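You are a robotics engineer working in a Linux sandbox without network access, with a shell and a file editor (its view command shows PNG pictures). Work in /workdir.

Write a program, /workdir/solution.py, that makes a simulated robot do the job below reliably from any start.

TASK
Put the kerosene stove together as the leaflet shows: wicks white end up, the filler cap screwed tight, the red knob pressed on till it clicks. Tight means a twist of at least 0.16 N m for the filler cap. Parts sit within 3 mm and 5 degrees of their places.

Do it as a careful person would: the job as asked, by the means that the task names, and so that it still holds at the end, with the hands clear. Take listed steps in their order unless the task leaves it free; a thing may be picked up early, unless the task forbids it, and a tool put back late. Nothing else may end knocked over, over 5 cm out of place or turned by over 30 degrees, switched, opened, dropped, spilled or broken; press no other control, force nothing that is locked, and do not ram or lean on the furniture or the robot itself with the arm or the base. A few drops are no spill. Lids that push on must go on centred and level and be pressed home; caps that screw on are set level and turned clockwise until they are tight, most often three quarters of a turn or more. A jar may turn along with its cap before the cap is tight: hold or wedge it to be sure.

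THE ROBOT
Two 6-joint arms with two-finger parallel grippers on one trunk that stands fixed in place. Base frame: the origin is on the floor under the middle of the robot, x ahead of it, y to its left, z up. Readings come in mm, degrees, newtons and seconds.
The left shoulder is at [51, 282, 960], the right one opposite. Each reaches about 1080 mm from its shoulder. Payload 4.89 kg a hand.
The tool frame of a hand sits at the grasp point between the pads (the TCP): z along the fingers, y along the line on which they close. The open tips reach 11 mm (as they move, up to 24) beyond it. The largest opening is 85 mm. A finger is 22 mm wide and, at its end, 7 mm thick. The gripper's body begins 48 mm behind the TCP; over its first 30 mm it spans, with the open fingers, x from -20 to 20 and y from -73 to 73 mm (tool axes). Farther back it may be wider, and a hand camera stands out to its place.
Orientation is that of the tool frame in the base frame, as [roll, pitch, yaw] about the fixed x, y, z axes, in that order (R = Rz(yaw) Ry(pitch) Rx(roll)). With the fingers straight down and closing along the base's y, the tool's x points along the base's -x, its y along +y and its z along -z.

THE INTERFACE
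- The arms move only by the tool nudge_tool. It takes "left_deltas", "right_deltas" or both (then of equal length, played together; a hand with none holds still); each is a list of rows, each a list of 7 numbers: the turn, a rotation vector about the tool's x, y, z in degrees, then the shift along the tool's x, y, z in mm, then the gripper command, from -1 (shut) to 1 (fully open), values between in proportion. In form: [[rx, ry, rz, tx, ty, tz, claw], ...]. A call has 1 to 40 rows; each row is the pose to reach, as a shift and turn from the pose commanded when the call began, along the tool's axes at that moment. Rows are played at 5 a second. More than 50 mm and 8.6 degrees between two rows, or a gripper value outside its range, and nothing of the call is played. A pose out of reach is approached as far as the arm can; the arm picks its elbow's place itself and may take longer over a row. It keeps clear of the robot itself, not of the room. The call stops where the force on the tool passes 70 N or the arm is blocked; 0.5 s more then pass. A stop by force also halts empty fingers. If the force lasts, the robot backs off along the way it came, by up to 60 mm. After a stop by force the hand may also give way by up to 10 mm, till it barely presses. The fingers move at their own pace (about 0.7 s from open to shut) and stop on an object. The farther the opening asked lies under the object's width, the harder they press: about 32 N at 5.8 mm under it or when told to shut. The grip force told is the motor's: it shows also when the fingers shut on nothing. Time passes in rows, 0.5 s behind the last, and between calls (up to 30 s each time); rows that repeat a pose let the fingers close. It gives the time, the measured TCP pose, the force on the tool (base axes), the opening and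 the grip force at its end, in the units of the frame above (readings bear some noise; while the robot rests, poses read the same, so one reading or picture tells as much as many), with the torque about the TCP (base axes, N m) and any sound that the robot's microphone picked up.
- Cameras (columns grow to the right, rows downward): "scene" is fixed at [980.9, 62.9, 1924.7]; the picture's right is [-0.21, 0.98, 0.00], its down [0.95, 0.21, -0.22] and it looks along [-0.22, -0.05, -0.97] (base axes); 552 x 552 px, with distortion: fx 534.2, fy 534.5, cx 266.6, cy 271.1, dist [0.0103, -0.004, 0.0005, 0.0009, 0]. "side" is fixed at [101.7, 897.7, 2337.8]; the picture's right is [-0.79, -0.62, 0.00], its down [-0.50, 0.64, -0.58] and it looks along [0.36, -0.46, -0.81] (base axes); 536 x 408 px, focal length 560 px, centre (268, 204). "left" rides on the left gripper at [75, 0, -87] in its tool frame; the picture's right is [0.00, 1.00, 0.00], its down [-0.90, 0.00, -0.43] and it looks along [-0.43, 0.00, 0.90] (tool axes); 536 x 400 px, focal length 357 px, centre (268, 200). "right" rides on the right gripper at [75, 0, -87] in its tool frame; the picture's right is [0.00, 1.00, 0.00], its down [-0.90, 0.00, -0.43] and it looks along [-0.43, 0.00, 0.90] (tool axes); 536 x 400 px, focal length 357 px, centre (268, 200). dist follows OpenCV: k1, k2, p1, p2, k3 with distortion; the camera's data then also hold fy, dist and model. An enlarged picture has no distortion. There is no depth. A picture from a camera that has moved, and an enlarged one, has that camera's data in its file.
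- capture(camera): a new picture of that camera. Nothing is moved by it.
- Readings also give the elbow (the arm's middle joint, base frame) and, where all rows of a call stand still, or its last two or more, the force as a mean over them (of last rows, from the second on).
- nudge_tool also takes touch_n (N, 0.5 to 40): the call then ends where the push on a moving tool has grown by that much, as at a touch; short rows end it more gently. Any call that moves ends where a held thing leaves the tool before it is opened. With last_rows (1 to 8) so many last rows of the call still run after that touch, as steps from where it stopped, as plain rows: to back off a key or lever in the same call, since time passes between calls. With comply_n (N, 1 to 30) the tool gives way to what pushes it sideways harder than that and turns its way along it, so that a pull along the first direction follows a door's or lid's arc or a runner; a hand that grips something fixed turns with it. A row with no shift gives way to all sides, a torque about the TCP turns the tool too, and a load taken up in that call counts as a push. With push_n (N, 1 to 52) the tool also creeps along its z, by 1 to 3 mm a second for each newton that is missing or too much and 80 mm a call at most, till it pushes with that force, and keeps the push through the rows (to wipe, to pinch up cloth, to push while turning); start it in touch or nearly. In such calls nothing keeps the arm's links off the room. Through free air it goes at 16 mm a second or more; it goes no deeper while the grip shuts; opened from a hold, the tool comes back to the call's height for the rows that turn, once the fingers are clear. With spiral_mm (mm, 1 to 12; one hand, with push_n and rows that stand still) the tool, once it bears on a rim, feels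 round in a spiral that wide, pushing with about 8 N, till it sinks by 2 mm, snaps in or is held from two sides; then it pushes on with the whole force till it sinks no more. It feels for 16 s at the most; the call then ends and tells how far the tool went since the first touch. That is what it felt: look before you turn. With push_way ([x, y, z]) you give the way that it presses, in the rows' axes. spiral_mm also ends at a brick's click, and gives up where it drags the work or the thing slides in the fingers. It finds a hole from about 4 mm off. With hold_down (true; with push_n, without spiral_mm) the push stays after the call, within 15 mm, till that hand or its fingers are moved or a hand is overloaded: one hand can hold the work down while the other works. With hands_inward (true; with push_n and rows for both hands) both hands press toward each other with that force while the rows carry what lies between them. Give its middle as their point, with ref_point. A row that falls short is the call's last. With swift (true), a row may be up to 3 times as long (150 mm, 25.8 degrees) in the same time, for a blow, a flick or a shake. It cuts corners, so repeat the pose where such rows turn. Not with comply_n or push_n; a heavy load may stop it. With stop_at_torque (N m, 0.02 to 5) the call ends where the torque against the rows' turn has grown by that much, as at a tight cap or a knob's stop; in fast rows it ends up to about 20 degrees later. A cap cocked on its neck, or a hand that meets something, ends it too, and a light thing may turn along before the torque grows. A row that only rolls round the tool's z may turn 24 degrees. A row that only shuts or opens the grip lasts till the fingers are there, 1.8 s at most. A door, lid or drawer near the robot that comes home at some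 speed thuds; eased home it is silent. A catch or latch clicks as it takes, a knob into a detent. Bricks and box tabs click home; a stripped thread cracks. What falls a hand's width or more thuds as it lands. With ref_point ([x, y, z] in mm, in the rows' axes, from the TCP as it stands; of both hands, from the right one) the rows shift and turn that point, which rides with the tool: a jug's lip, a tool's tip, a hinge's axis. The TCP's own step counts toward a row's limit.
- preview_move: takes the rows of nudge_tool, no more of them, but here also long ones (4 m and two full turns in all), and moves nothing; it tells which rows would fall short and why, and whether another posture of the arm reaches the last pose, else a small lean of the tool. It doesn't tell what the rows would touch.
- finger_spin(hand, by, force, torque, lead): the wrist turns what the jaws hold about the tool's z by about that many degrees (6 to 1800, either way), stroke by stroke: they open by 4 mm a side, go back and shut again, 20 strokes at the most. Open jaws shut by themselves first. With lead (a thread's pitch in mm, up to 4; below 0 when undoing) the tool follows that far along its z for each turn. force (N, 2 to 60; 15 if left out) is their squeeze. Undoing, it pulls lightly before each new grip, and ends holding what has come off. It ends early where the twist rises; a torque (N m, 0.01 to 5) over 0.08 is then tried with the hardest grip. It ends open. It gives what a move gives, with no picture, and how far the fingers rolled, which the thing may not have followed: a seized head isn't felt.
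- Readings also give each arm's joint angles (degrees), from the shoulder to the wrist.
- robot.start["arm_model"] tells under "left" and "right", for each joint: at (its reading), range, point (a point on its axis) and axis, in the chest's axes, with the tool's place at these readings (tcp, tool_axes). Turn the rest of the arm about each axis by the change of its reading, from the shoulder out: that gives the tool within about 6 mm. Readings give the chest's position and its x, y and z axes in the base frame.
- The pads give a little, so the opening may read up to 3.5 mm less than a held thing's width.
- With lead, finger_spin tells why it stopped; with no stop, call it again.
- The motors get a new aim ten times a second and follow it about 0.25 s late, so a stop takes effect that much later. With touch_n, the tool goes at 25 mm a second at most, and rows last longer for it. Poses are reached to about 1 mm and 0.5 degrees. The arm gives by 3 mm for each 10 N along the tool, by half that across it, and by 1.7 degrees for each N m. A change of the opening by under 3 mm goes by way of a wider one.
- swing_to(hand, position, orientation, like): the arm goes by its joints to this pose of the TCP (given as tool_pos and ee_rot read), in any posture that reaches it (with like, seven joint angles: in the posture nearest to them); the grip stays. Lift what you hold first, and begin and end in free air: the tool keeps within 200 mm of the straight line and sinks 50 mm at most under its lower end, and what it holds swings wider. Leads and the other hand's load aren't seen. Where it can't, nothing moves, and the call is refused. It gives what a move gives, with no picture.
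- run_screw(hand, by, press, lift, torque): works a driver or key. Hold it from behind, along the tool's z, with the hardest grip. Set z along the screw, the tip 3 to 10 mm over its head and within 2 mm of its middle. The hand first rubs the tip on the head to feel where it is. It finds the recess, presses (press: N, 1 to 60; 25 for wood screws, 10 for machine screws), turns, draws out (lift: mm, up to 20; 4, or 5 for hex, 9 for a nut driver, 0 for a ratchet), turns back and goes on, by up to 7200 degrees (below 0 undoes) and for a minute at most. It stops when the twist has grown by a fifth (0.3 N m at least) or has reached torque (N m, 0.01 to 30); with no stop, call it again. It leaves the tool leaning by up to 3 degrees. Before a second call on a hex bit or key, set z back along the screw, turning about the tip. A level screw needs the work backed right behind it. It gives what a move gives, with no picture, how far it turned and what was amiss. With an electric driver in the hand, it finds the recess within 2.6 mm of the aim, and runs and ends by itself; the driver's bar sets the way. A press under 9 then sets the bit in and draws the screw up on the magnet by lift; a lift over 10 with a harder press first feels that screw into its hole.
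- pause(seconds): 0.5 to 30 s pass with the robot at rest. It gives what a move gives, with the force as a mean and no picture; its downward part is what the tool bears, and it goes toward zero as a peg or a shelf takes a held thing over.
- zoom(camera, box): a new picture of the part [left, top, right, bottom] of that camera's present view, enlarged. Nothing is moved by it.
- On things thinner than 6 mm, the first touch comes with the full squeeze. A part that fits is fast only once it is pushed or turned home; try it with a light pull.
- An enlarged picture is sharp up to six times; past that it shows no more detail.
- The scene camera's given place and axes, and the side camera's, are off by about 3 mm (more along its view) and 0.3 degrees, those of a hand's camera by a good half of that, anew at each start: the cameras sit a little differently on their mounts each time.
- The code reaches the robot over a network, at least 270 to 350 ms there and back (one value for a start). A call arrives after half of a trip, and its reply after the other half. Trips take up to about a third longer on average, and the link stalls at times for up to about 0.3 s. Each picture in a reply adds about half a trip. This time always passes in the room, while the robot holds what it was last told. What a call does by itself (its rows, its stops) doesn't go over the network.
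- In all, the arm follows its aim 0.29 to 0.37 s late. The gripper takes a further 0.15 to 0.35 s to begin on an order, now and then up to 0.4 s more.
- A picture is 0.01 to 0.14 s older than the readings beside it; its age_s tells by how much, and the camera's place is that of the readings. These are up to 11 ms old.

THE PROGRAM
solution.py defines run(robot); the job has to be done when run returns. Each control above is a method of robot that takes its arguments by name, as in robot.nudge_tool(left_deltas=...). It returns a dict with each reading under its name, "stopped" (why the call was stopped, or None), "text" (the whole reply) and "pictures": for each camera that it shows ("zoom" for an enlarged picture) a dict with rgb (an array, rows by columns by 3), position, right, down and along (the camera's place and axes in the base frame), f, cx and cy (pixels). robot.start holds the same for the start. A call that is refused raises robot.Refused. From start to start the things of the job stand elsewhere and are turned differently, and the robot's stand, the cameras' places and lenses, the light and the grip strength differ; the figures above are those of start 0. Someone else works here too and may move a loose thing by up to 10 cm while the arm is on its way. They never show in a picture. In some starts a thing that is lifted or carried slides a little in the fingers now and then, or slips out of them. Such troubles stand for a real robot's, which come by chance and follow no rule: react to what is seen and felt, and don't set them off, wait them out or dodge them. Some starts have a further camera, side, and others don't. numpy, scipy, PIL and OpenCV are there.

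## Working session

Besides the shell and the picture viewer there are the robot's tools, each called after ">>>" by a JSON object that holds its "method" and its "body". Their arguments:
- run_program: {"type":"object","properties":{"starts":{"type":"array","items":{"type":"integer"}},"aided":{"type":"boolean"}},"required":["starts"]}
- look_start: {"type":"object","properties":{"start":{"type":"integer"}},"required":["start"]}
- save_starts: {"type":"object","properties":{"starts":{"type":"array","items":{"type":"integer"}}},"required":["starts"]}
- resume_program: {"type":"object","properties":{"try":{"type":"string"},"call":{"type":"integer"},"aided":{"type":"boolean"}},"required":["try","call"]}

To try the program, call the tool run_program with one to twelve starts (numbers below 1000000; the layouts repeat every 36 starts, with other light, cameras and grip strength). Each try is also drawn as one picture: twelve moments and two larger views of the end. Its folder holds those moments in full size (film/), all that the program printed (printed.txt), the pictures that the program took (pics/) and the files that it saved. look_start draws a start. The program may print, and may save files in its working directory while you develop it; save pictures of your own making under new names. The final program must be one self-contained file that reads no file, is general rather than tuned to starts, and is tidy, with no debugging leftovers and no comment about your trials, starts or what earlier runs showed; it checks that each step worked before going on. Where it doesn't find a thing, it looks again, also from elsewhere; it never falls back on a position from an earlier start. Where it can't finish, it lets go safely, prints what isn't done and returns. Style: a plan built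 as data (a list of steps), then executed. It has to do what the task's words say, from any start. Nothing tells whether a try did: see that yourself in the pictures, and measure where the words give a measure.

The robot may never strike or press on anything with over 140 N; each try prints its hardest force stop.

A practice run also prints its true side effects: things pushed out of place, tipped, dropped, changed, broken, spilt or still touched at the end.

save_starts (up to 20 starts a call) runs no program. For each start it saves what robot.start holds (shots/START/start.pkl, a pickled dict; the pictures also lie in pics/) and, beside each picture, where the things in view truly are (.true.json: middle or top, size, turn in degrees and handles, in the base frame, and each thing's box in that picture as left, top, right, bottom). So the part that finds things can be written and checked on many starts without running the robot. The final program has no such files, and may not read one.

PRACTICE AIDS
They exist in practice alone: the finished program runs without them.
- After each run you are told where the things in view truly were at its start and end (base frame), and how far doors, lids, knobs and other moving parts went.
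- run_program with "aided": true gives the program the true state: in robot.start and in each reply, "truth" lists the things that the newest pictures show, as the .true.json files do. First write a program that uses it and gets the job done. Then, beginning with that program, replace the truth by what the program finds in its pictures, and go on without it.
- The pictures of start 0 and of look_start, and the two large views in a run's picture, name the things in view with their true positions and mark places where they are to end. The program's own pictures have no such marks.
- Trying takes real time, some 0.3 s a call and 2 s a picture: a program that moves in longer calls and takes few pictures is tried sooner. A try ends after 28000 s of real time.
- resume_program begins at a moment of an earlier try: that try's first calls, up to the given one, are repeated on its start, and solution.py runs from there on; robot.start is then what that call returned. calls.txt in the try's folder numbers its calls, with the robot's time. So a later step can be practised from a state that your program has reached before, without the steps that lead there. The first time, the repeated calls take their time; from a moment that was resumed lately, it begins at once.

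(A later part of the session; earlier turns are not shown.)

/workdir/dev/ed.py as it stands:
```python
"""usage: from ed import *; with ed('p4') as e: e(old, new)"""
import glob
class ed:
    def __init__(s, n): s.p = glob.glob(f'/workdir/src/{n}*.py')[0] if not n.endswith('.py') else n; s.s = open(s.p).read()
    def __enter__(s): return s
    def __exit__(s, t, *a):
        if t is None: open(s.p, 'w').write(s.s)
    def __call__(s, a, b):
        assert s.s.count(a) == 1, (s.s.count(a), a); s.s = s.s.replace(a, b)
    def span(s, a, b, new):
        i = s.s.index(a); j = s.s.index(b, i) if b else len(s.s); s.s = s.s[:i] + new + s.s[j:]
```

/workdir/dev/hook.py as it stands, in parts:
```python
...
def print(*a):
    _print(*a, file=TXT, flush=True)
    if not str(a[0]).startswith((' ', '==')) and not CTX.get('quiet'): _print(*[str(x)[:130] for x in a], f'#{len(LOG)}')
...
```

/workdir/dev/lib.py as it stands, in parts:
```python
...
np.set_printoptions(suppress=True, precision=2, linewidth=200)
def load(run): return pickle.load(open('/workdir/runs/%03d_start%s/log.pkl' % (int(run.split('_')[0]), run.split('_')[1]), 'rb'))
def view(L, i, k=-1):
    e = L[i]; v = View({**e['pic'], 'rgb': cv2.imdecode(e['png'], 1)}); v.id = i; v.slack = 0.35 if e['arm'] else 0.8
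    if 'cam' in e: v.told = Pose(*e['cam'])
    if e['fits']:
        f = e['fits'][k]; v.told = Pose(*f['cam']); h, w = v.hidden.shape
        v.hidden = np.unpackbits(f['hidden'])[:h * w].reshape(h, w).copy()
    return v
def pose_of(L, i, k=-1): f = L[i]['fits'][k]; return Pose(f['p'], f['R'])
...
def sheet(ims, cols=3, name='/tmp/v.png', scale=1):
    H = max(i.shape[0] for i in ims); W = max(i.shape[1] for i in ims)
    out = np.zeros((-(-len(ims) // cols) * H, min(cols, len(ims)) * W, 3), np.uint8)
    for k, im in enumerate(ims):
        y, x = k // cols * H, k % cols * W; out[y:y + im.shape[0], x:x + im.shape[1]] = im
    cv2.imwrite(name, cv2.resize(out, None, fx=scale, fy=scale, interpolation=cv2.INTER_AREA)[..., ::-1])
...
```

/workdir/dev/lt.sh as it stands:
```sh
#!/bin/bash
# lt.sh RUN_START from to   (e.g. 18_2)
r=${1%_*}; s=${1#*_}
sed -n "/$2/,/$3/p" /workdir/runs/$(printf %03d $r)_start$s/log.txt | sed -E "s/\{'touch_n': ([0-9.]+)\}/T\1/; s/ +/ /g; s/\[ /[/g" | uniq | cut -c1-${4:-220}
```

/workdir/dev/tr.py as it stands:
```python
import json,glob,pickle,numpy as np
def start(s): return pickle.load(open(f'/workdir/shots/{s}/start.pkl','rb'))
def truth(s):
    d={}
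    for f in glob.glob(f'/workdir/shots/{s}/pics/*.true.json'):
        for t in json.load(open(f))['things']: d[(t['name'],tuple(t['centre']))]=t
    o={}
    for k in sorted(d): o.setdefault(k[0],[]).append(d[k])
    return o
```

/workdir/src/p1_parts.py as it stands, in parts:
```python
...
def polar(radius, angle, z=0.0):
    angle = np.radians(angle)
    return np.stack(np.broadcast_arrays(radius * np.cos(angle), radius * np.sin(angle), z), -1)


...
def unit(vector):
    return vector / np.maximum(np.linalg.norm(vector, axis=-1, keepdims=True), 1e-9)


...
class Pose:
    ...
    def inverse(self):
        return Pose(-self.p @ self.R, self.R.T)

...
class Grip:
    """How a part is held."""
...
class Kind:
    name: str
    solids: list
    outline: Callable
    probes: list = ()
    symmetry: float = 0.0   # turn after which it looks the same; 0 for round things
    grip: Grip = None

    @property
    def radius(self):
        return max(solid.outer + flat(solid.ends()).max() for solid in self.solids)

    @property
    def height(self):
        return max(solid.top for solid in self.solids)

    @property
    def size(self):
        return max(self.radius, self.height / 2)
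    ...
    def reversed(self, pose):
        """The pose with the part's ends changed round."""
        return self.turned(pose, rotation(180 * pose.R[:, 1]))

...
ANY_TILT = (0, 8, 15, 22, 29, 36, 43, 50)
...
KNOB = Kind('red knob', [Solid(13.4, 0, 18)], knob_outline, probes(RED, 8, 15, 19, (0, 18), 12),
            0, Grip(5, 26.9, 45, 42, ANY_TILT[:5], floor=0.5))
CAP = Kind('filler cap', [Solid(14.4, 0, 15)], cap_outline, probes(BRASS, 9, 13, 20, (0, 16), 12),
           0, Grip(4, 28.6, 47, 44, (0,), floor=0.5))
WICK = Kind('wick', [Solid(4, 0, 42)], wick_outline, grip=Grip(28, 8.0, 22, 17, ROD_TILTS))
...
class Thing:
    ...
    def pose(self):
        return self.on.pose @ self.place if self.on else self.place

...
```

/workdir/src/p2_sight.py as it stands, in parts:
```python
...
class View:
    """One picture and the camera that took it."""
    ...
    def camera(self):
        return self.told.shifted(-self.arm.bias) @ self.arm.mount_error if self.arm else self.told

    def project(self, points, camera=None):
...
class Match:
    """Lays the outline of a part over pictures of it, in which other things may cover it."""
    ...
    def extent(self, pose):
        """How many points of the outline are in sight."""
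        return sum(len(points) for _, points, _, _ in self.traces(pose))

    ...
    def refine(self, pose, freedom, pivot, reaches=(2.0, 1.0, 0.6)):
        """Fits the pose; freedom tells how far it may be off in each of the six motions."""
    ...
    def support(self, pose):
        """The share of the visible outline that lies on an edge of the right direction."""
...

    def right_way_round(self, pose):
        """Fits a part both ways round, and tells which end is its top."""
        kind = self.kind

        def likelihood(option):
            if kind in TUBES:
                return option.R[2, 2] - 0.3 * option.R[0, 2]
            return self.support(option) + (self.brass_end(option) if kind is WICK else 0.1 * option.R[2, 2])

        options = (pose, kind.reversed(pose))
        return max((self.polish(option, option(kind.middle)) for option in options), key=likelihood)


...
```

View /workdir/runs/034_start9/scene_x.png

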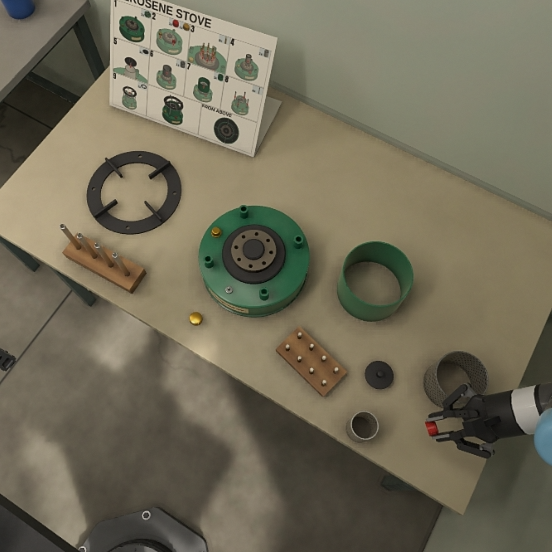

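View /workdir/runs/034_start9/side_x.png

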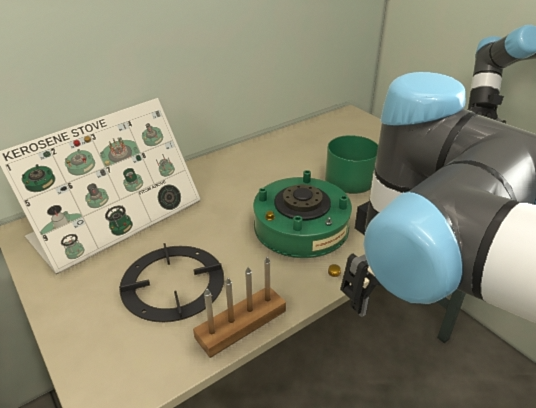

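```bash
cd /workdir/dev; cat ../runs/034_start9/printed.txt | tail -20; ls ../runs/034_start9/pics | head; cat > t_wall.py <<'E'
from lib import *
import pickle
S=pickle.load(open('/workdir/shots/9/start.pkl','rb'))
v=View(S['pictures']['scene'])
def ray(v,px,z):
    d=v.camera.R@np.array([*((np.array(px)-v.centre)/v.focal),1]); return v.camera.p+d*(z-v.camera.p[2])/d[2]
for n,px,z in [('table near right',(465,514),740),('table far right edge',(548,315),740),('floor/wall',(428,550),0),('floor/wall',(440,520),0),('table back',(290,98),740),('table back',(548,213),740)]:
    print(n,ray(v,px,z))
print(S['arm_model']['right'])
cv2.imwrite('/tmp/v.png',cv2.resize(v.rgb[...,::-1],None,fx=1.6,fy=1.6))
E
python t_wall.py; ./lt.sh 33_9 "overturn knob" "overturn cap" 330 | head -40
```

```text
[-19.5, 46.2, 0.0, 63.3, 70.1, 67.8, 12.9] [353.1, -516.3, 1255.0] [168.7, -43.1, 144.1] -43.67461218589122 44.27414438910543 (np.float64(-19.47378222602815), array([ 742.24451373, -519.11346647, 1123.09119738]), array([ 815.14052359, -544.88976441, 1059.67389524])) 121.35368582932347 24.20082995986307
070_scene.json
070_scene.png
071_side.json
071_side.png
table near right [ 621.84 -557.4   740.  ]
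table far right edge [1103.78 -552.24  740.  ]
floor/wall [ 568.92 -722.11    0.  ]
floor/wall [ 667.71 -718.53    0.  ]
table back [1325.36  257.65  740.  ]
table back [1352.93 -459.56  740.  ]
{'at': [8.09, -1.54, 0.0, 96.63, 95.12, 89.96, 8.1], 'range': [[-170.0, 170.0], [-95.0, 112.0], [0.0, 0.0], [2.0, 164.0], [-66.0, 273.0], [-170.0, 170.0], [-175.0, 175.0]], 'point': [[60.0, -420.0, 0.0], [40.6, -283.4, 0.0], [40.6, -283.4, 0.0], [47.7, -414.7, 424.8], [434.3, -359.7, 390.1], [416.4, -234.0, 390.1], [515.5, -219.9, 290.1]], 'axis': [[0.0, 0.0, 1.0], [-0.1407, 0.9901, 0.0], [0.0, 0.0, 0.0], [-0.1407, 0.9901, 0.0], [0.1407, -0.9901, 0.0], [-0.9901, -0.1407, -0.0006], [0.0005, 0.0008, -1.0]], 'slides': [False, False, False, False, False, False, False], 'tcp': [515.5, -219.7, 148.1], 'tool_axes': [[-1.0, 0.0003, -0.0005], [0.0003, 1.0, 0.0008], [0.0005, 0.0008, -1.0]]}
== overturn knob (111s real, call 34)
 35r t117 n11 [715.5 -373.8 1018.3] F[0.3 0.8 0. ] g85.1/0 
 37r t120 n8 [635.4 -285.7 985.2] F[-0.5 -0.6 -1.1] g85.1/0 
 39r t125 n14 [648. -471.6 984.2] F[0.4 0.4 0.2] g85.1/0 
 see red knob [22, 23, 24] 0.84/147 [731.0 -373.8 740.0 lean 0.0 yaw 0.0]
 41r t133 n9 [721.1 -377.1 864. ] F[-0.2 -0.3 0. ] g45.4/0 
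 see red knob [25] 0.90/49 [730.5 -373.6 740.0 lean 0.0 yaw 0.0]
 see heat shield [25] 0.88/40 [942.1 -170.2 740.0 lean 0.0 yaw 0.0]
 see flame spreader [25] 0.77/97 [773.7 -278.3 740.0 lean 0.0 yaw 0.0]
 see outer chimney [25] 0.89/91 [833.8 -416.9 740.0 lean 0.0 yaw 0.0]
 see inner chimney [25] 0.83/30 [651.5 -293.7 740.0 lean 0.0 yaw 0.0]
 43r t139 n14 [720.8 -377.1 803.1] F[0.5 0. 0.6] g45.4/0 T4 
 see red knob [26] 0.73/49 [730.9 -373.5 740.0 lean 0.0 yaw 0.0]
 see flame spreader [26] 0.69/36 [774.6 -277.5 740.0 lean 0.0 yaw 0.0]
 see outer chimney [26] 0.86/51 [834.4 -416.9 740.0 lean 0.0 yaw 0.0]
 45r t143 n9 [720.8 -376.9 767.5] F[0.3 0.5 1.1] g45.4/0 T4 
 46r t145 n2 [720.8 -376.9 767.6] F[0.6 0.4 -0.5] g26.3/39 
 GRASP red knob right head 20 tilt 29 gap 26.3 hold [-4.7 0. 13.5]
 47r t146 n2 [720.7 -376.8 777.5] F[-1. 0.2 1.1] g26.3/39 
 48r t149 n4 [722. -375.8 885. ] F[0.5 0.4 -0.5] g26.3/39 
 49r t156 n31 [710.3 -393.7 887.8] F[0. -0.4 -0.5] g26.3/39 the right forearm leant on something, up to 74 N | hardest press of base, trunk or arm so far: 71 N | stops so far: 1 | stopped in row 27 (right hand): the arm was blocked (forearm on something outside); the commanded pose is now the measured one
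overturn knob: the right hand was stopped on its way: stopped in row 27 (right hand): the arm was blocked (forearm on something outside); the commanded pose is now the measured one
 50r t160 n14 [721.1 -377.2 885.9] F[0.4 0.6 0.2] g26.3/39 hardest press of base, trunk or arm so far: 71 N | stops so far: 1
 see red knob [27] 0.89/27 [732.0 -373.1 875.1 lean 179.4 yaw -180.0]
 HELD red knob True slid [-0.6 0.1 1.5] turn [0.1 0.2 -0.2] 
 52r t166 n22 [719.1 -376.6 781.2] F[0.2 -0.2 0. ] g26.3/38 T4 hardest press of base, trunk or arm so far: 71 N | stops so far: 1
 53r t170 n15 [720. -376.8 767.7] F[-0.1 0.1 0.8] g26.3/39 T3.0 hardest press of base, trunk or arm so far: 71 N | stops so far: 1 | TOUCH@12
 54r t171 n2 [719.9 -376.7 767.7] F[-0.3 0.6 -0.1] g42.1/0 hardest press of base, trunk or arm so far: 71 N | stops so far: 1
 55r t174 n5 [719.7 -377.9 805.6] F[-0.4 -0.5 0.4] g42.1/0 hardest press of base, trunk or arm so far: 71 N | stops so far: 1
put on None [730.9 -373.5 758.0 lean 180.0 yaw 180.0]
 56r t175 n3 [720.1 -378.2 875.8] F[-0.2 -0.1 0.4] g42.1/0 hardest press of base, trunk or arm so far: 71 N | stops so far: 1
 57r t179 n15 [399.8 -330.2 1038.3] F[-0.4 -0.3 -1.1] g42.1/0 hardest press of base, trunk or arm so far: 71 N | stops so far: 1
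 see heat shield [29] 0.78/132 [942.6 -169.5 740.0 lean 0.0 yaw 0.0]
 see pan support [30] 0.82/218 [872.3 451.5 740.0 lean 0.0 yaw 72.7]
 see wick block [31] 0.98/43 [726.1 -136.1 740.0 lean 0.0 yaw 75.9]
 see post block [32] 0.94/33 [677.3 390.0 740.0 lean 0.0 yaw 91.9]
 see filler cap [33] 0.96/52 [676.6 133.9 740.0 lean 0.0 yaw 0.0]
 see flame spreader [34] 0.95/97 [776.4 -277.3 740.0 lean 0.0 yaw 0.0]
 see outer chimney [35] 0.79/132 [835.9 -414.5 740.0 lean 0.0 yaw 0.0]
 see inner chimney [36] 0.69/112 [654.4 -293.0 740.0 lean 0.0 yaw 0.0]
```

View /tmp/v.png

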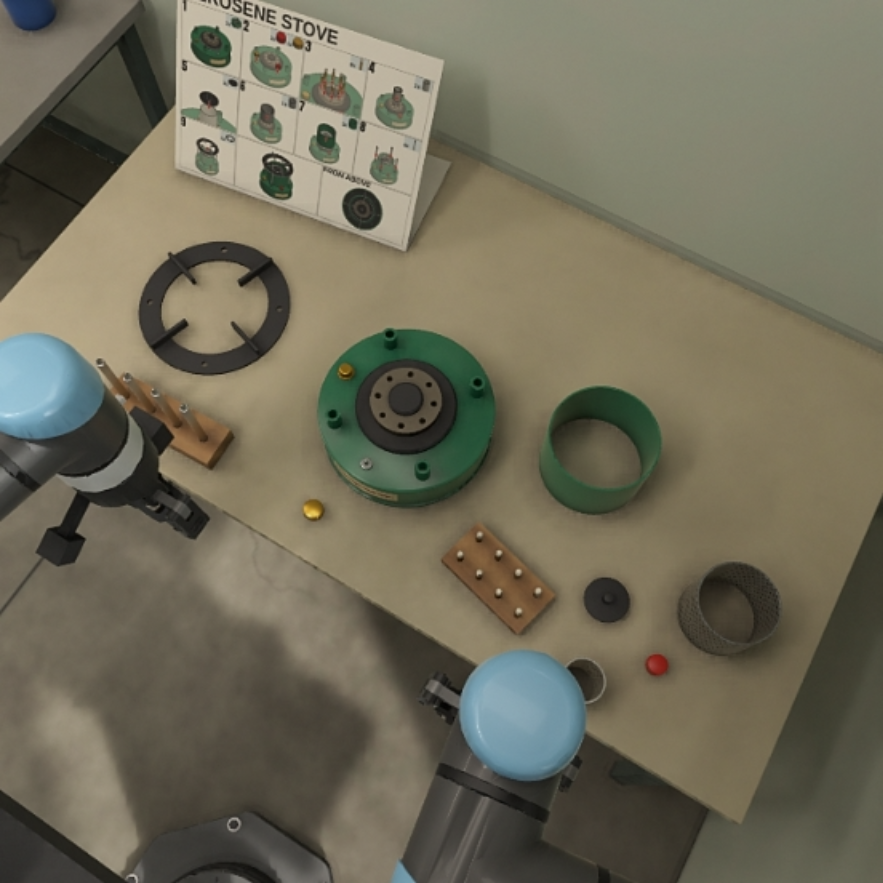

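```bash
cd /workdir/dev; cat > t_wall.py <<'E'
from lib import *
import pickle
ims=[]
for s in range(20):
    S=pickle.load(open(f'/workdir/shots/{s}/start.pkl','rb'))
    v=View(S['pictures']['scene'])
    xs,ys=np.arange(1450,350,-6.),np.arange(1000,-1000,-6.)
    g=np.stack(np.meshgrid(xs,ys,740.,indexing='ij'),-1)[:,:,0]
    px=v.project(g).astype('f4')
    im=cv2.remap(v.rgb,px[...,0],px[...,1],cv2.INTER_LINEAR)
    for y in (-750,750,0):
        k=int((1000-y)/6); im[::4,k]=(255,0,0)
    cv2.putText(im,f'{s} {v.told.p[:2].astype(int)}',(4,14),0,.45,(255,255,0),1)
    ims.append(im)
sheet(ims,4)
E
python t_wall.py
```

```text
(no output)
```

View /tmp/v.png

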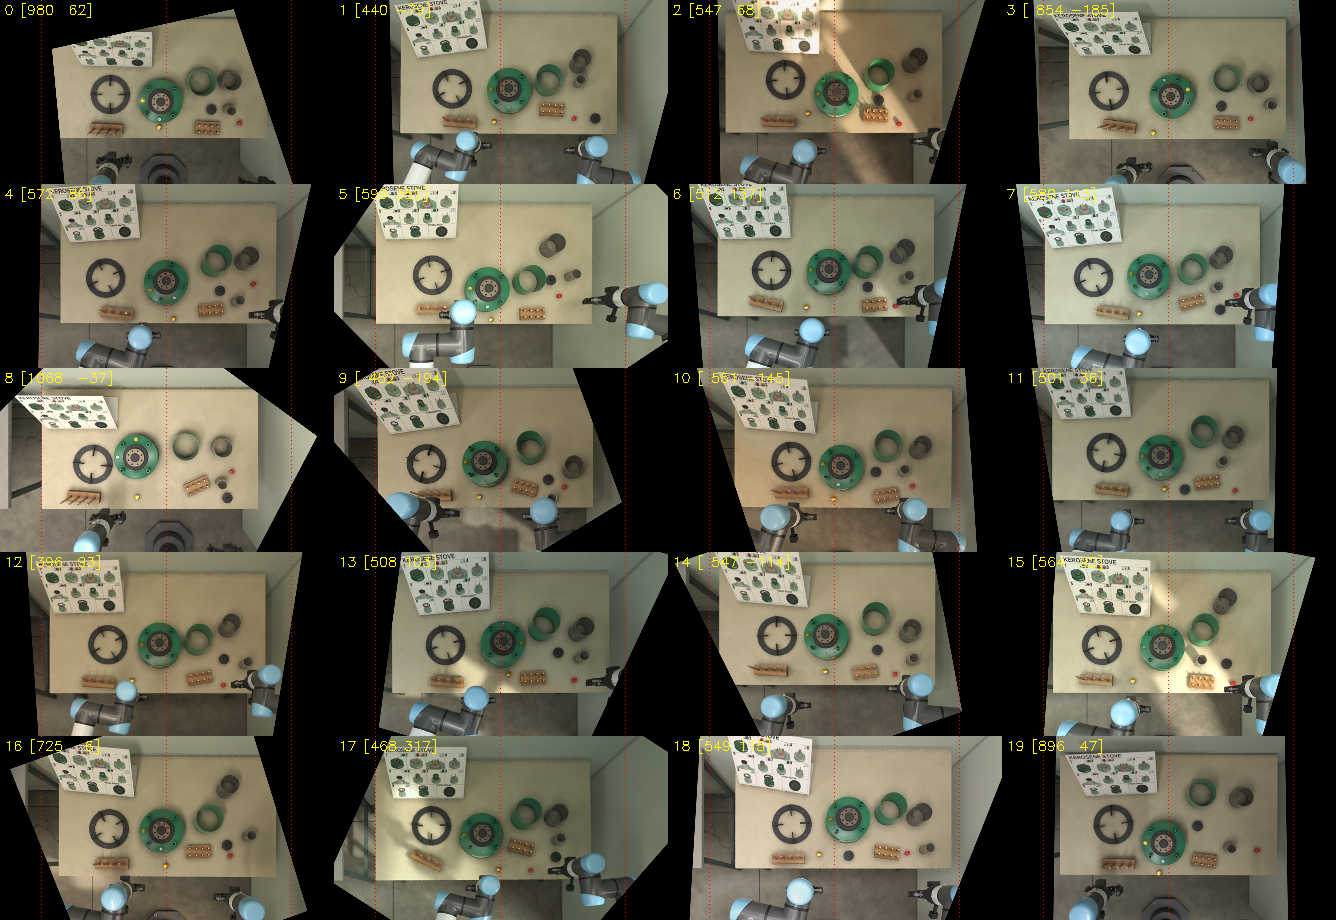

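```bash
cd /workdir/dev; ./lt.sh 33_9 "overturn cap" "END" 170 | sed 's/hardest press.*far: 1//' | grep -v "see [^f]" | head -70; for s in 0 17 22; do grep -n "GRASP\|^put\|^ends\|^==" ../runs/033_start$s/log.txt | cut -c1-140; done
```

```text
== overturn cap (257s real, call 105)
 106l t304 n12 [657.7 142.6 1019.5] F[-0.3 0. -1.2] g85.3/0 
 108l t307 n8 [630.6 257.4 985.7] F[-0.2 0.9 0.3] g85.3/0 
 110l t312 n14 [552.1 88.3 985.1] F[-0.4 -0.2 -1.6] g85.3/0 
 see filler cap [48, 49, 50] 0.81/156 [675.8 135.5 740.0 lean 0.0 yaw 0.0]
 112l t327 n39 [670.3 120.7 878.2] F[0.2 -0.5 0.7] g47.1/0 
 see filler cap [51] 0.69/52 [675.6 134.5 740.0 lean 0.0 yaw 0.0]
 114l t334 n18 [671.2 119.9 797. ] F[0.1 0.4 -1. ] g47.1/0 T4 
 see filler cap [52] 0.77/52 [675.4 134.5 740.0 lean 0.0 yaw 0.0]
 116l t338 n9 [670.7 120.9 764.1] F[0. 0. -0.5] g47.1/0 T4 
 117l t340 n2 [670.7 120.9 764.1] F[-0.8 0.1 -0.1] g28.7/39 
 GRASP filler cap left head -110 tilt 57 gap 28.7 hold [0.2 -0. 17. ]
 118l t342 n2 [670.6 120.9 774.4] F[-0.6 0. -0.4] g28.7/39 
 119l t344 n5 [670.4 120.6 897.6] F[-0.2 0.4 0. ] g28.7/39 
 120l t350 n27 [658.4 142. 896.7] F[0.2 -0.7 0.3] g28.7/39 
 see filler cap [53] 0.67/36 [651.9 137.8 882.6 lean 91.3 yaw 119.2]
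 see filler cap [53] 0.79/38 [655.7 139.9 885.8 lean 100.7 yaw 121.0]
 HELD filler cap True slid [2. 0. -5.7] turn [-8.7 10.7 7.5] BIG
 122l t358 n26 [657.6 140.6 791. ] F[-1.4 1.7 2.2] g28.7/38 T4  | TOUCH@24
overturn cap: the left hand was stopped on its way: stopped in row 24 (left hand): the force on the tool changed by as much as was asked; the commanded pose now lies on t
 123l t360 n4 [659.3 138.7 896.2] F[0.2 -1. -1. ] g28.7/39 
 124l t364 n14 [672.1 125.1 895.4] F[-0.8 -1. -0.3] g28.7/40 
 see filler cap [54] 0.81/37 [675.0 134.6 889.1 lean 178.3 yaw 169.6]
 HELD filler cap True slid [0. -0.3 0.1] turn [-1.6 0.2 -1. ] 
 126l t371 n26 [672.6 124.7 773.1] F[0.7 -0.6 -0.3] g28.7/38 T4 
 127l t373 n15 [672.9 124.8 769.4] F[0.3 -0.5 0.4] g28.7/39 T3.0  | TOUCH@5
 128l t375 n2 [672.9 124.9 769.5] F[-0.7 0. 0. ] g44.5/0 
 129l t376 n4 [672. 125.5 805. ] F[0.1 -0.7 0.4] g44.5/0 
put on None [675.4 134.5 755.0 lean 180.0 yaw 180.0]
 130l t378 n4 [674.2 124.7 919.7] F[0.4 0.3 0.3] g44.5/0 
 131l t383 n17 [398.6 327.6 1040. ] F[0.1 -0.5 -0.5] g44.5/0 
 see flame spreader [61] 0.94/97 [776.4 -277.3 740.0 lean 0.0 yaw 0.0]
 survey tank [[855, 90]]
 142l t401 n15 [675.9 134.3 925.6] F[0.5 1.3 -0.7] g47.6/0 
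 see filler cap [65] 0.92/52 [676.8 137.6 740.0 lean 0.0 yaw 0.0]
 see filler cap [65] 0.94/52 [676.8 137.6 740.0 lean 0.0 yaw 0.0]
 see filler cap [65] 0.92/52 [676.8 137.6 740.0 lean 0.0 yaw 0.0]
 144l t409 n27 [677.2 138. 801. ] F[0.7 -0.3 0. ] g47.6/0 T4 
 see filler cap [66] 0.00/52 [677.8 140.6 740.0 lean 0.0 yaw 0.0]
 see filler cap [66] 0.04/50 [677.2 123.5 740.0 lean 0.0 yaw 0.0]
overturn cap: the filler cap is not where it was expected
 146l t412 n8 [676.5 138.3 1019.9] F[0.3 -0.3 0.2] g47.6/0 
 147l t416 n15 [399.3 329.8 1039.1] F[-0.2 -0.6 0.4] g47.6/0 
 see flame spreader [73] 0.94/97 [776.4 -277.3 740.0 lean 0.0 yaw 0.0]
 survey tank [[855, 88]]
 survey filler cap [[685, 207]]
 see filler cap [77] 0.94/52 [683.1 205.5 740.0 lean 0.0 yaw 0.0]
 159l t436 n20 [861.8 88.2 922.1] F[-0.2 -0.1 -0.1] g62.3/0 
 161l t441 n8 [861.8 88. 891.3] F[0.1 -1.4 -0.5] g62.3/0 T4 
 163l t446 n8 [860.7 88.3 860.8] F[0. -0.1 0. ] g62.3/0 T4 
 164l t449 n2 [860.3 87.7 861.4] F[1. -3. 0.7] g47.9/39 
 GRASP tank left head -11 tilt 0 gap 47.9 hold [5.6 0. 120.8]
 165l t450 n3 [860.4 87.7 861.4] F[-0.9 -3.3 -12.5] g47.9/38 
 166l t453 n8 [823.3 97. 861.6] F[5.5 -2. -9.3] g47.9/39 
 167l t455 n3 [822.9 97.2 861.7] F[4.5 -2. 0.6] g47.9/38 
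 168l t458 n2 [822.9 97.2 861.7] F[-0.1 -1.1 0.3] g62.2/0 
 169l t459 n4 [820.5 95.6 894.3] F[-0.3 0.1 -0.5] g62.2/0 
 171l t480 n1 [820.7 97.2 918.3] F[-0.5 0.2 -0.7] g62.2/0 
 172l t482 n9 [664.2 212.9 1018.6] F[-1.1 -0.1 -0.9] g85.1/0 
 174l t486 n8 [624.1 322.5 985.1] F[0.2 0.3 0. ] g85.1/0 
 176l t491 n14 [564.6 149.2 982.2] F[0.1 0.4 0.2] g85.1/0 
 see filler cap [81, 82, 83] 0.87/156 [682.4 207.5 740.0 lean 0.0 yaw 0.0]
ends as believed [682.4 207.5 740.0 lean 0.0 yaw 0.0]
 178l t500 n9 [670.2 209.6 921. ] F[0.1 0.2 -0.5] g46.9/0 
 180l t508 n26 [670.9 209. 799.8] F[0.3 0.3 0.6] g46.9/0 T4 
 see filler cap [85] 0.85/52 [682.2 207.8 740.0 lean 0.0 yaw 0.0]
 182l t512 n9 [670.1 209.3 766.2] F[-1.3 0.6 0.6] g46.9/0 T4 
 183l t514 n2 [670.1 209.4 766.1] F[0.3 -0.6 0. ] g28.9/39 
 GRASP filler cap left head -10 tilt 43 gap 28.9 hold [-1.3 0. 16.5]
 184l t516 n2 [669.9 209.5 776.6] F[0.3 0.1 -0.5] g28.9/39 
1:== find the parts (0s real, call 0)
24:== bring the tank within reach (30s real, call 13)
66:== calibrate the hand cameras (65s real, call 23)
109:== overturn knob (108s real, call 34)
123:  GRASP red knob right head -10 tilt 29 gap 26.9 hold [-5.  -0.  13.7]
133:put on None [711.9 -431.2 753.4 lean 90.0 yaw -135.6]
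148:ends changed [698.5 -421.1 752.7 lean 88.7 yaw -124.2]
158:  GRASP red knob right head -30 tilt 44 gap 26.9 hold [-6.9  0.  29.1]
170:put on None [711.9 -431.2 740.0 lean 0.0 yaw -135.6]
176:== overturn cap (187s real, call 84)
189:  GRASP filler cap left head -20 tilt 29 gap 28.5 hold [-2.1 -0.  15.3]
199:put on None [647.0 42.1 754.4 lean 90.0 yaw 65.8]
211:ends changed [641.9 56.6 754.4 lean 89.2 yaw 5.1]
218:  GRASP filler cap right head 89 tilt 48 gap 28.7 hold [ 9.7  0.  26.4]
228:put on None [647.0 42.1 740.0 lean 0.0 yaw 65.8]
1:== find the parts (0s real, call 0)
24:== bring the tank within reach (29s real, call 13)
72:  GRASP tank left head -9 tilt 0 gap 47.9 hold [  6.5   0.  120.5]
79:== calibrate the hand cameras (88s real, call 35)
123:== overturn knob (135s real, call 47)
134:  GRASP red knob right head 10 tilt 43 gap 26.4 hold [-3.7  0.  14.8]
144:put on None [672.5 -186.7 753.4 lean 90.0 yaw -135.6]
157:ends as believed [672.3 -183.2 754.0 lean 92.8 yaw -108.1]
167:  GRASP red knob right head -30 tilt 40 gap 26.7 hold [-9.1  0.  28.3]
177:put on None [656.5 -186.7 740.0 lean 0.0 yaw -135.6]
183:== overturn cap (224s real, call 97)
197:  GRASP filler cap right head 20 tilt 43 gap 28.2 hold [-1.   0.  17.5]
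207:put on None [661.7 -27.0 754.4 lean 90.0 yaw -135.6]
227:ends changed [645.9 -24.6 754.3 lean 89.3 yaw -128.5]
239:  GRASP filler cap left head -31 tilt 47 gap 28.9 hold [-9.2  0.  28. ]
249:put on None [661.7 -27.0 740.0 lean 0.0 yaw -135.6]
1:== find the parts (0s real, call 0)
25:== bring the tank within reach (26s real, call 14)
67:== calibrate the hand cameras (66s real, call 24)
110:== overturn knob (110s real, call 35)
123:  GRASP red knob right head -10 tilt 29 gap 26.9 hold [-4.3  0.  13.9]
133:put on None [648.7 -382.8 753.4 lean 90.0 yaw -135.6]
145:ends changed [634.1 -374.3 752.2 lean 88.7 yaw 86.7]
154:  GRASP red knob right head -30 tilt 44 gap 27.0 hold [-8.6  0.  28.9]
165:put on None [648.7 -398.8 740.0 lean 0.0 yaw -135.6]
171:== overturn cap (187s real, call 85)
185:  GRASP filler cap left head -10 tilt 43 gap 28.6 hold [-1.5  0.  17.7]
196:put on None [650.0 196.6 754.4 lean 90.0 yaw 67.3]
215:ends as believed [651.1 200.6 754.5 lean 89.1 yaw -67.0]
226:  GRASP filler cap left head 28 tilt 46 gap 29.0 hold [-8.3  0.  28.4]
236:put on None [650.0 196.6 740.0 lean 0.0 yaw 67.3]
```

```bash
cd /workdir/dev; cat > t_u.py <<'E'
from lib import *
ims=[]
for r in ('33_0','33_17','33_22'):
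    L=load(r)
    k=[i for i,e in enumerate(L) if e['step']=='overturn knob'][-4:]; c=[i for i,e in enumerate(L) if e['step']=='overturn cap'][-4:]
    print(r,len(L),k,c)
    for i in k+c:
        im=cv2.imdecode(L[i]['png'],1); h,w=im.shape[:2]; ims.append(cv2.resize(im[h//2-130:h//2+130,w//2-130:w//2+130],(190,190),interpolation=cv2.INTER_AREA))
sheet(ims,8)
E
python t_u.py
```

```text
33_0 53 [34, 35, 36, 37] [49, 50, 51, 52]
33_17 56 [36, 37, 38, 39] [52, 53, 54, 55]
33_22 54 [34, 35, 36, 37] [50, 51, 52, 53]
```

View /tmp/v.png

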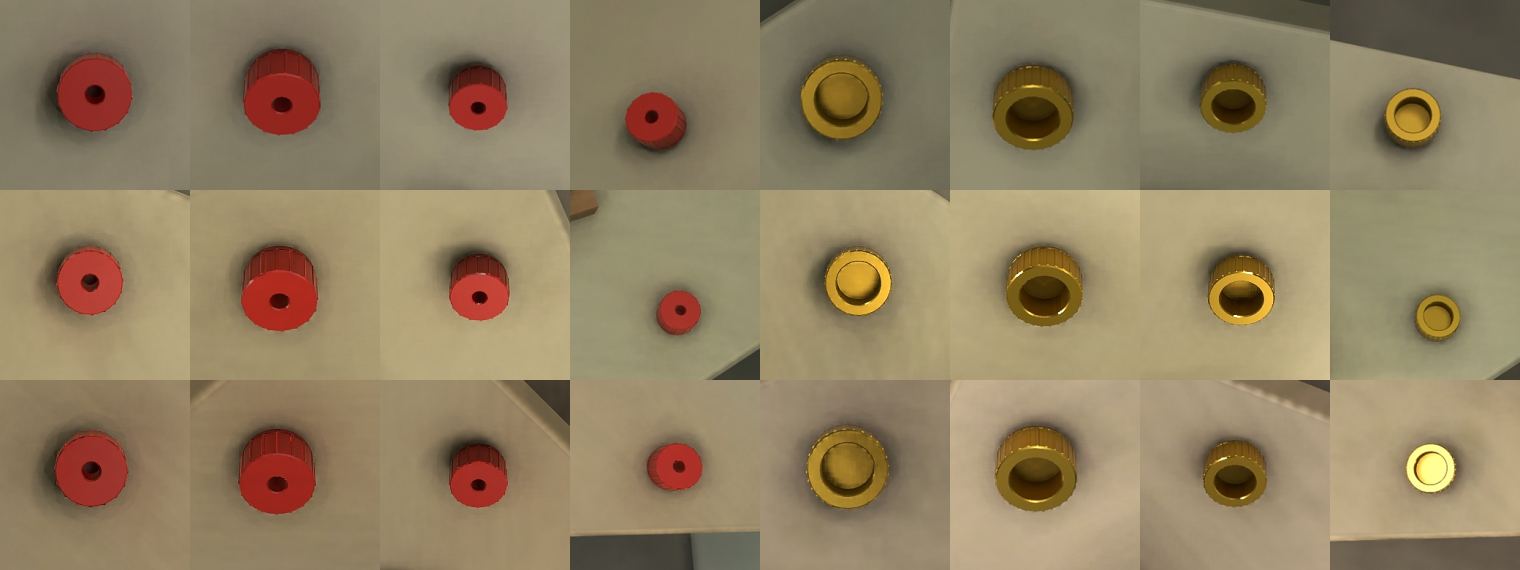

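```bash
cd /workdir/dev; python - <<'E'
import sys; sys.path.insert(0,'/workdir/dev')
from ed import *
with ed('p1') as e:
    e("""    grip: Grip = None

    @property
    def radius""","""    grip: Grip = None
    bore: float = 0.0       # radius of a hole in its foot that tells its two ends apart

    @property
    def radius""")
    e("0, Grip(5, 26.9, 45, 42, ANY_TILT[:5], floor=0.5))","0, Grip(5, 26.9, 45, 42, ANY_TILT[:5], floor=0.5), bore=3.4)")
    e("0, Grip(4, 28.6, 47, 44, (0,), floor=0.5))","0, Grip(4, 28.6, 47, 44, (0,), floor=0.5), bore=9.3)")
with ed('p2') as e:
    e("""    def right_way_round(self, pose):""","""    def hollow_foot(self, pose):
        \"\"\"How clearly the hole in a part's foot is seen (up to 0.5) or missed (-0.5); 0 if it faces away.\"\"\"
        views = [view for view in self.views if unit(pose.inverse()(view.camera.p))[2] < -0.2]
        rim = Kind('hole', [], lambda eye: [polar(self.kind.bore, np.arange(0, 360, 15.0))])
        match = Match(rim, views, self.others)
        if not self.kind.bore or match.extent(pose) < 20:
            return 0.0
        return match.support(match.refine(pose, (0.5, 0.5, 0.5, 0, 0, 0), pose.p, (1.5, 0.8))) - 0.5

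    def right_way_round(self, pose):""")
E
cat > t_bore.py <<'E'
from lib import *
import glob,os
K={'red knob':KNOB,'filler cap':CAP}
for d in sorted(glob.glob('/workdir/runs/03[023]_start*')):
    if not os.path.exists(d+'/log.pkl'): continue
    L=pickle.load(open(d+'/log.pkl','rb')); out=[]
    for i,e in enumerate(L):
        for name,kind in K.items():
            ks=[k for k,f in enumerate(e['fits']) if f['kind']==name and f['views'][-1]==i and f['s']>.5 and f['p'][2]<765]
            if not ks: continue
            k=max(ks,key=lambda k:e['fits'][k]['s']); f=e['fits'][k]; P=pose_of(L,i,k)
            m=Match(kind,[view(L,j,k if j==i else -1) for j in f['views']])
            a,b=m.hollow_foot(P),m.hollow_foot(kind.reversed(P))
            tag=f"{name[0]}{i}{(e['arm'] or 's')[0]}{len(f['views'])}"
            out.append(f"{tag}:{b:.1f}" if P.lean<5 else f"{tag}[lean{P.lean:.0f} {a:.1f}/{b:.1f}]")
    print(d.split('/')[-1],' '.join(out).replace('-0.5','_').replace('-0.','-.'))
E
python t_bore.py
```

```text
030_start180 r7s1:_ f8s1:0.1 r22r1:-.4 r23r1:_ f29l1:-.4 f30l1:-.3
030_start181 r7s1:-.2 f8s1:-.0 r18s1:-.2 f19s1:-.1 r30s1:-.3 f31s1:-.1 r42s1:-.2 f43s1:-.2 r62r1:-.4 r63r1:_ f69l1:-.2 f70l1:-.4
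030_start182 r7s1:_ f8s1:-.2 r25r1:-.3 f31l1:-.2 f32l1:_
030_start183 r7s1:-.4 f8s1:0.2 r24r1:-.4 r25r1:_ f31r1:-.4 f32r1:-.2
030_start184 r7s1:-.4 f8s1:0.2 r20s1:-.4 f21s1:0.1 r39r1:_ r40r1:_ f46l1:-.4 f47l1:-.3
030_start185 r7s1:-.4 f8s1:0.2 r22r1:-.4 r23r1:_ f29l1:-.4 f30l1:-.2
030_start186 r7s1:-.4 f8s1:0.1 r24r1:_ r25r1:_ f31l1:-.2 f32l1:-.3
030_start187 r7s1:-.4 f8s1:-.3 r28s1:-.4 f29s1:-.2 r42r1:-.4 r43r1:-.4 f49l1:_ f50l1:-.4
030_start188 r7s1:_ f8s1:-.3 r24r1:_ r25r1:-.4 f31l1:_ f42s1:-.0 f43l1:-.3 f44l1:-.2
030_start189 r7s1:-.4 f8s1:0.1 r22r1:-.4 r23r1:-.4 f31l1:_ f32l1:-.3
030_start190 r7s1:-.4 f8s1:0.1 r22r1:_ r23r1:-.3 f29l1:-.3 f30l1:-.3
030_start191 r7s1:_ f8s1:0.0 r25r1:_ r26r1:-.4 f32l1:-.4 f33l1:-.2
032_start192 r7s1:_ f8s1:-.0 r23s1:_ f24s1:-.0 r37r1:_ r38r1:_ f44s1:0.0 r49s1:-.4 r50r1:_ r51r1:_ f57l1:-.3 f58l1:-.3
032_start193 r7s1:_ f8s1:-.0 r22r1:_ r23r1:_ f31r1:-.2 f32r1:-.3
032_start194 r7s1:-.4 f8s1:-.1 r24s1:-.4 f25s1:-.2 r37r1:_ r38r1:-.3 f44l1:_ f45l1:-.4
032_start195 r7s1:-.4 f8s1:-.4 r26r1:_ r27r1:_ f33l1:-.4 f34l1:-.4
032_start196 r7s1:-.4 f8s1:0.1 r20s1:-.4 f21s1:0.1 r38r1:_ r39r1:-.4 f45l1:-.4 f46l1:-.3
032_start197 r7s1:-.3 f8s1:0.2 r25r1:_ r26r1:_ f32l1:_ f33l1:-.3 f43s1:0.5 f47l1:0.4 f48l1:0.4 f67s1:0.5 f71l1:0.1 f72l1:0.4 f91s1:0.4 f95l1:0.4 f96l1:0.4 f115s1:0.5 f119l1:0.4 f120l1:0.5 f139s1:0.5 f143l1:0.3 f144l1:0.3 f163s1:0.5 f167l1:0.4 f168l1:0.4 f187s1:0.5 f191l1:0.3 f192l1:0.3 f211s1:0.4 f215l1:0.2 f216l1:0.4 f235s1:0.5 f239l1:0.2 f250s1:0.4 f251l1:0.1 f252l1:0.4 f271s1:0.5 f275l1:0.4 f276l1:0.4
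032_start198 r7s1:-.4 f8s1:-.3 r24r1:_ r25r1:-.4 f33l1:-.2 f34l1:-.3
032_start199 r7s1:_ f8s1:-.2 r22r1:_ r23r1:_ f29l1:-.3 f30l1:-.4
032_start200 r7s1:-.4 f8s1:-.2 r24r1:-.4 r25r1:_ f31l1:-.4 f32l1:-.2
032_start201 r7s1:-.4 f8s1:_ r25r1:-.4 r26r1:_ f32l1:-.4 f33l1:-.3
032_start202 r7s1:_ f8s1:-.2 r22r1:_ r23r1:_ f29l1:-.4 f30l1:-.3
032_start203 r7s1:-.4 f8s1:-.0 r25r1:-.4 r26r1:_ f32l1:-.3 f33l1:-.4
033_start0 r7s1:-.4 f8s1:-.0 r24r3:_ r25r1:_ r26r1:_ r30r3[lean89 0.5/0.0] r31r1[lean87 0.0/0.5] r32r1[lean87 0.0/0.5] f40l3:-.3 f41l1:-.4 f42l1:-.3 f46l3[lean89 0.5/0.0] f47r1[lean91 0.0/0.4]
033_start17 r7s1:-.4 f8s1:-.2 r27r3:_ r28r1:-.4 r32r3[lean93 0.0/0.4] r33r1[lean90 0.0/0.5] r34r1[lean90 0.0/0.4] f42l3:-.3 f43r1:-.3 f44r1:-.3 f48r3[lean89 0.5/0.0] r49l1:0.0 f49l1[lean90 0.0/0.3] r50l1:0.0 f50l1[lean90 0.0/0.3]
033_start22 r7s1:-.4 f8s1:-.0 r24r3:_ r25r1:_ r26r1:_ r30r3[lean89 0.5/0.0] r31r1[lean87 0.0/0.4] r32r1[lean87 0.0/0.2] f40l3:-.3 f42l1:-.4 f46l3[lean89 0.0/0.5] f47l1[lean89 0.0/0.3] f48l1[lean89 0.0/0.4]
033_start9 r7s1:-.4 f8s1:-.4 r24r3:-.4 r25r1:-.4 r26r1:_ f33s1:-.4 r38r1:-.4 r39r1:-.3 r41r1:-.4 r42r1:_ f50l3:-.3 f51l1:-.3 f52l1:-.3 r60s1:-.4 f65l1:_ r72s1:-.4 f77s1:_ f83l3:-.3 f85l1:-.2 f89l3[lean89 0.4/0.0] f90l1[lean88 0.0/0.5] f91l1[lean88 0.0/0.4]
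```

```bash
cd /workdir/dev; cp -r ../src ../old/src_v3; python dry.py "range(20)" > /tmp/dry_before.txt 2>&1; cat dry.py; tail -25 /tmp/dry_before.txt | cut -c1-250
```

```text
Still running in the background as job /tmp/bash_jobs.1000/a2a0775fe1fa (pid 4024).
```

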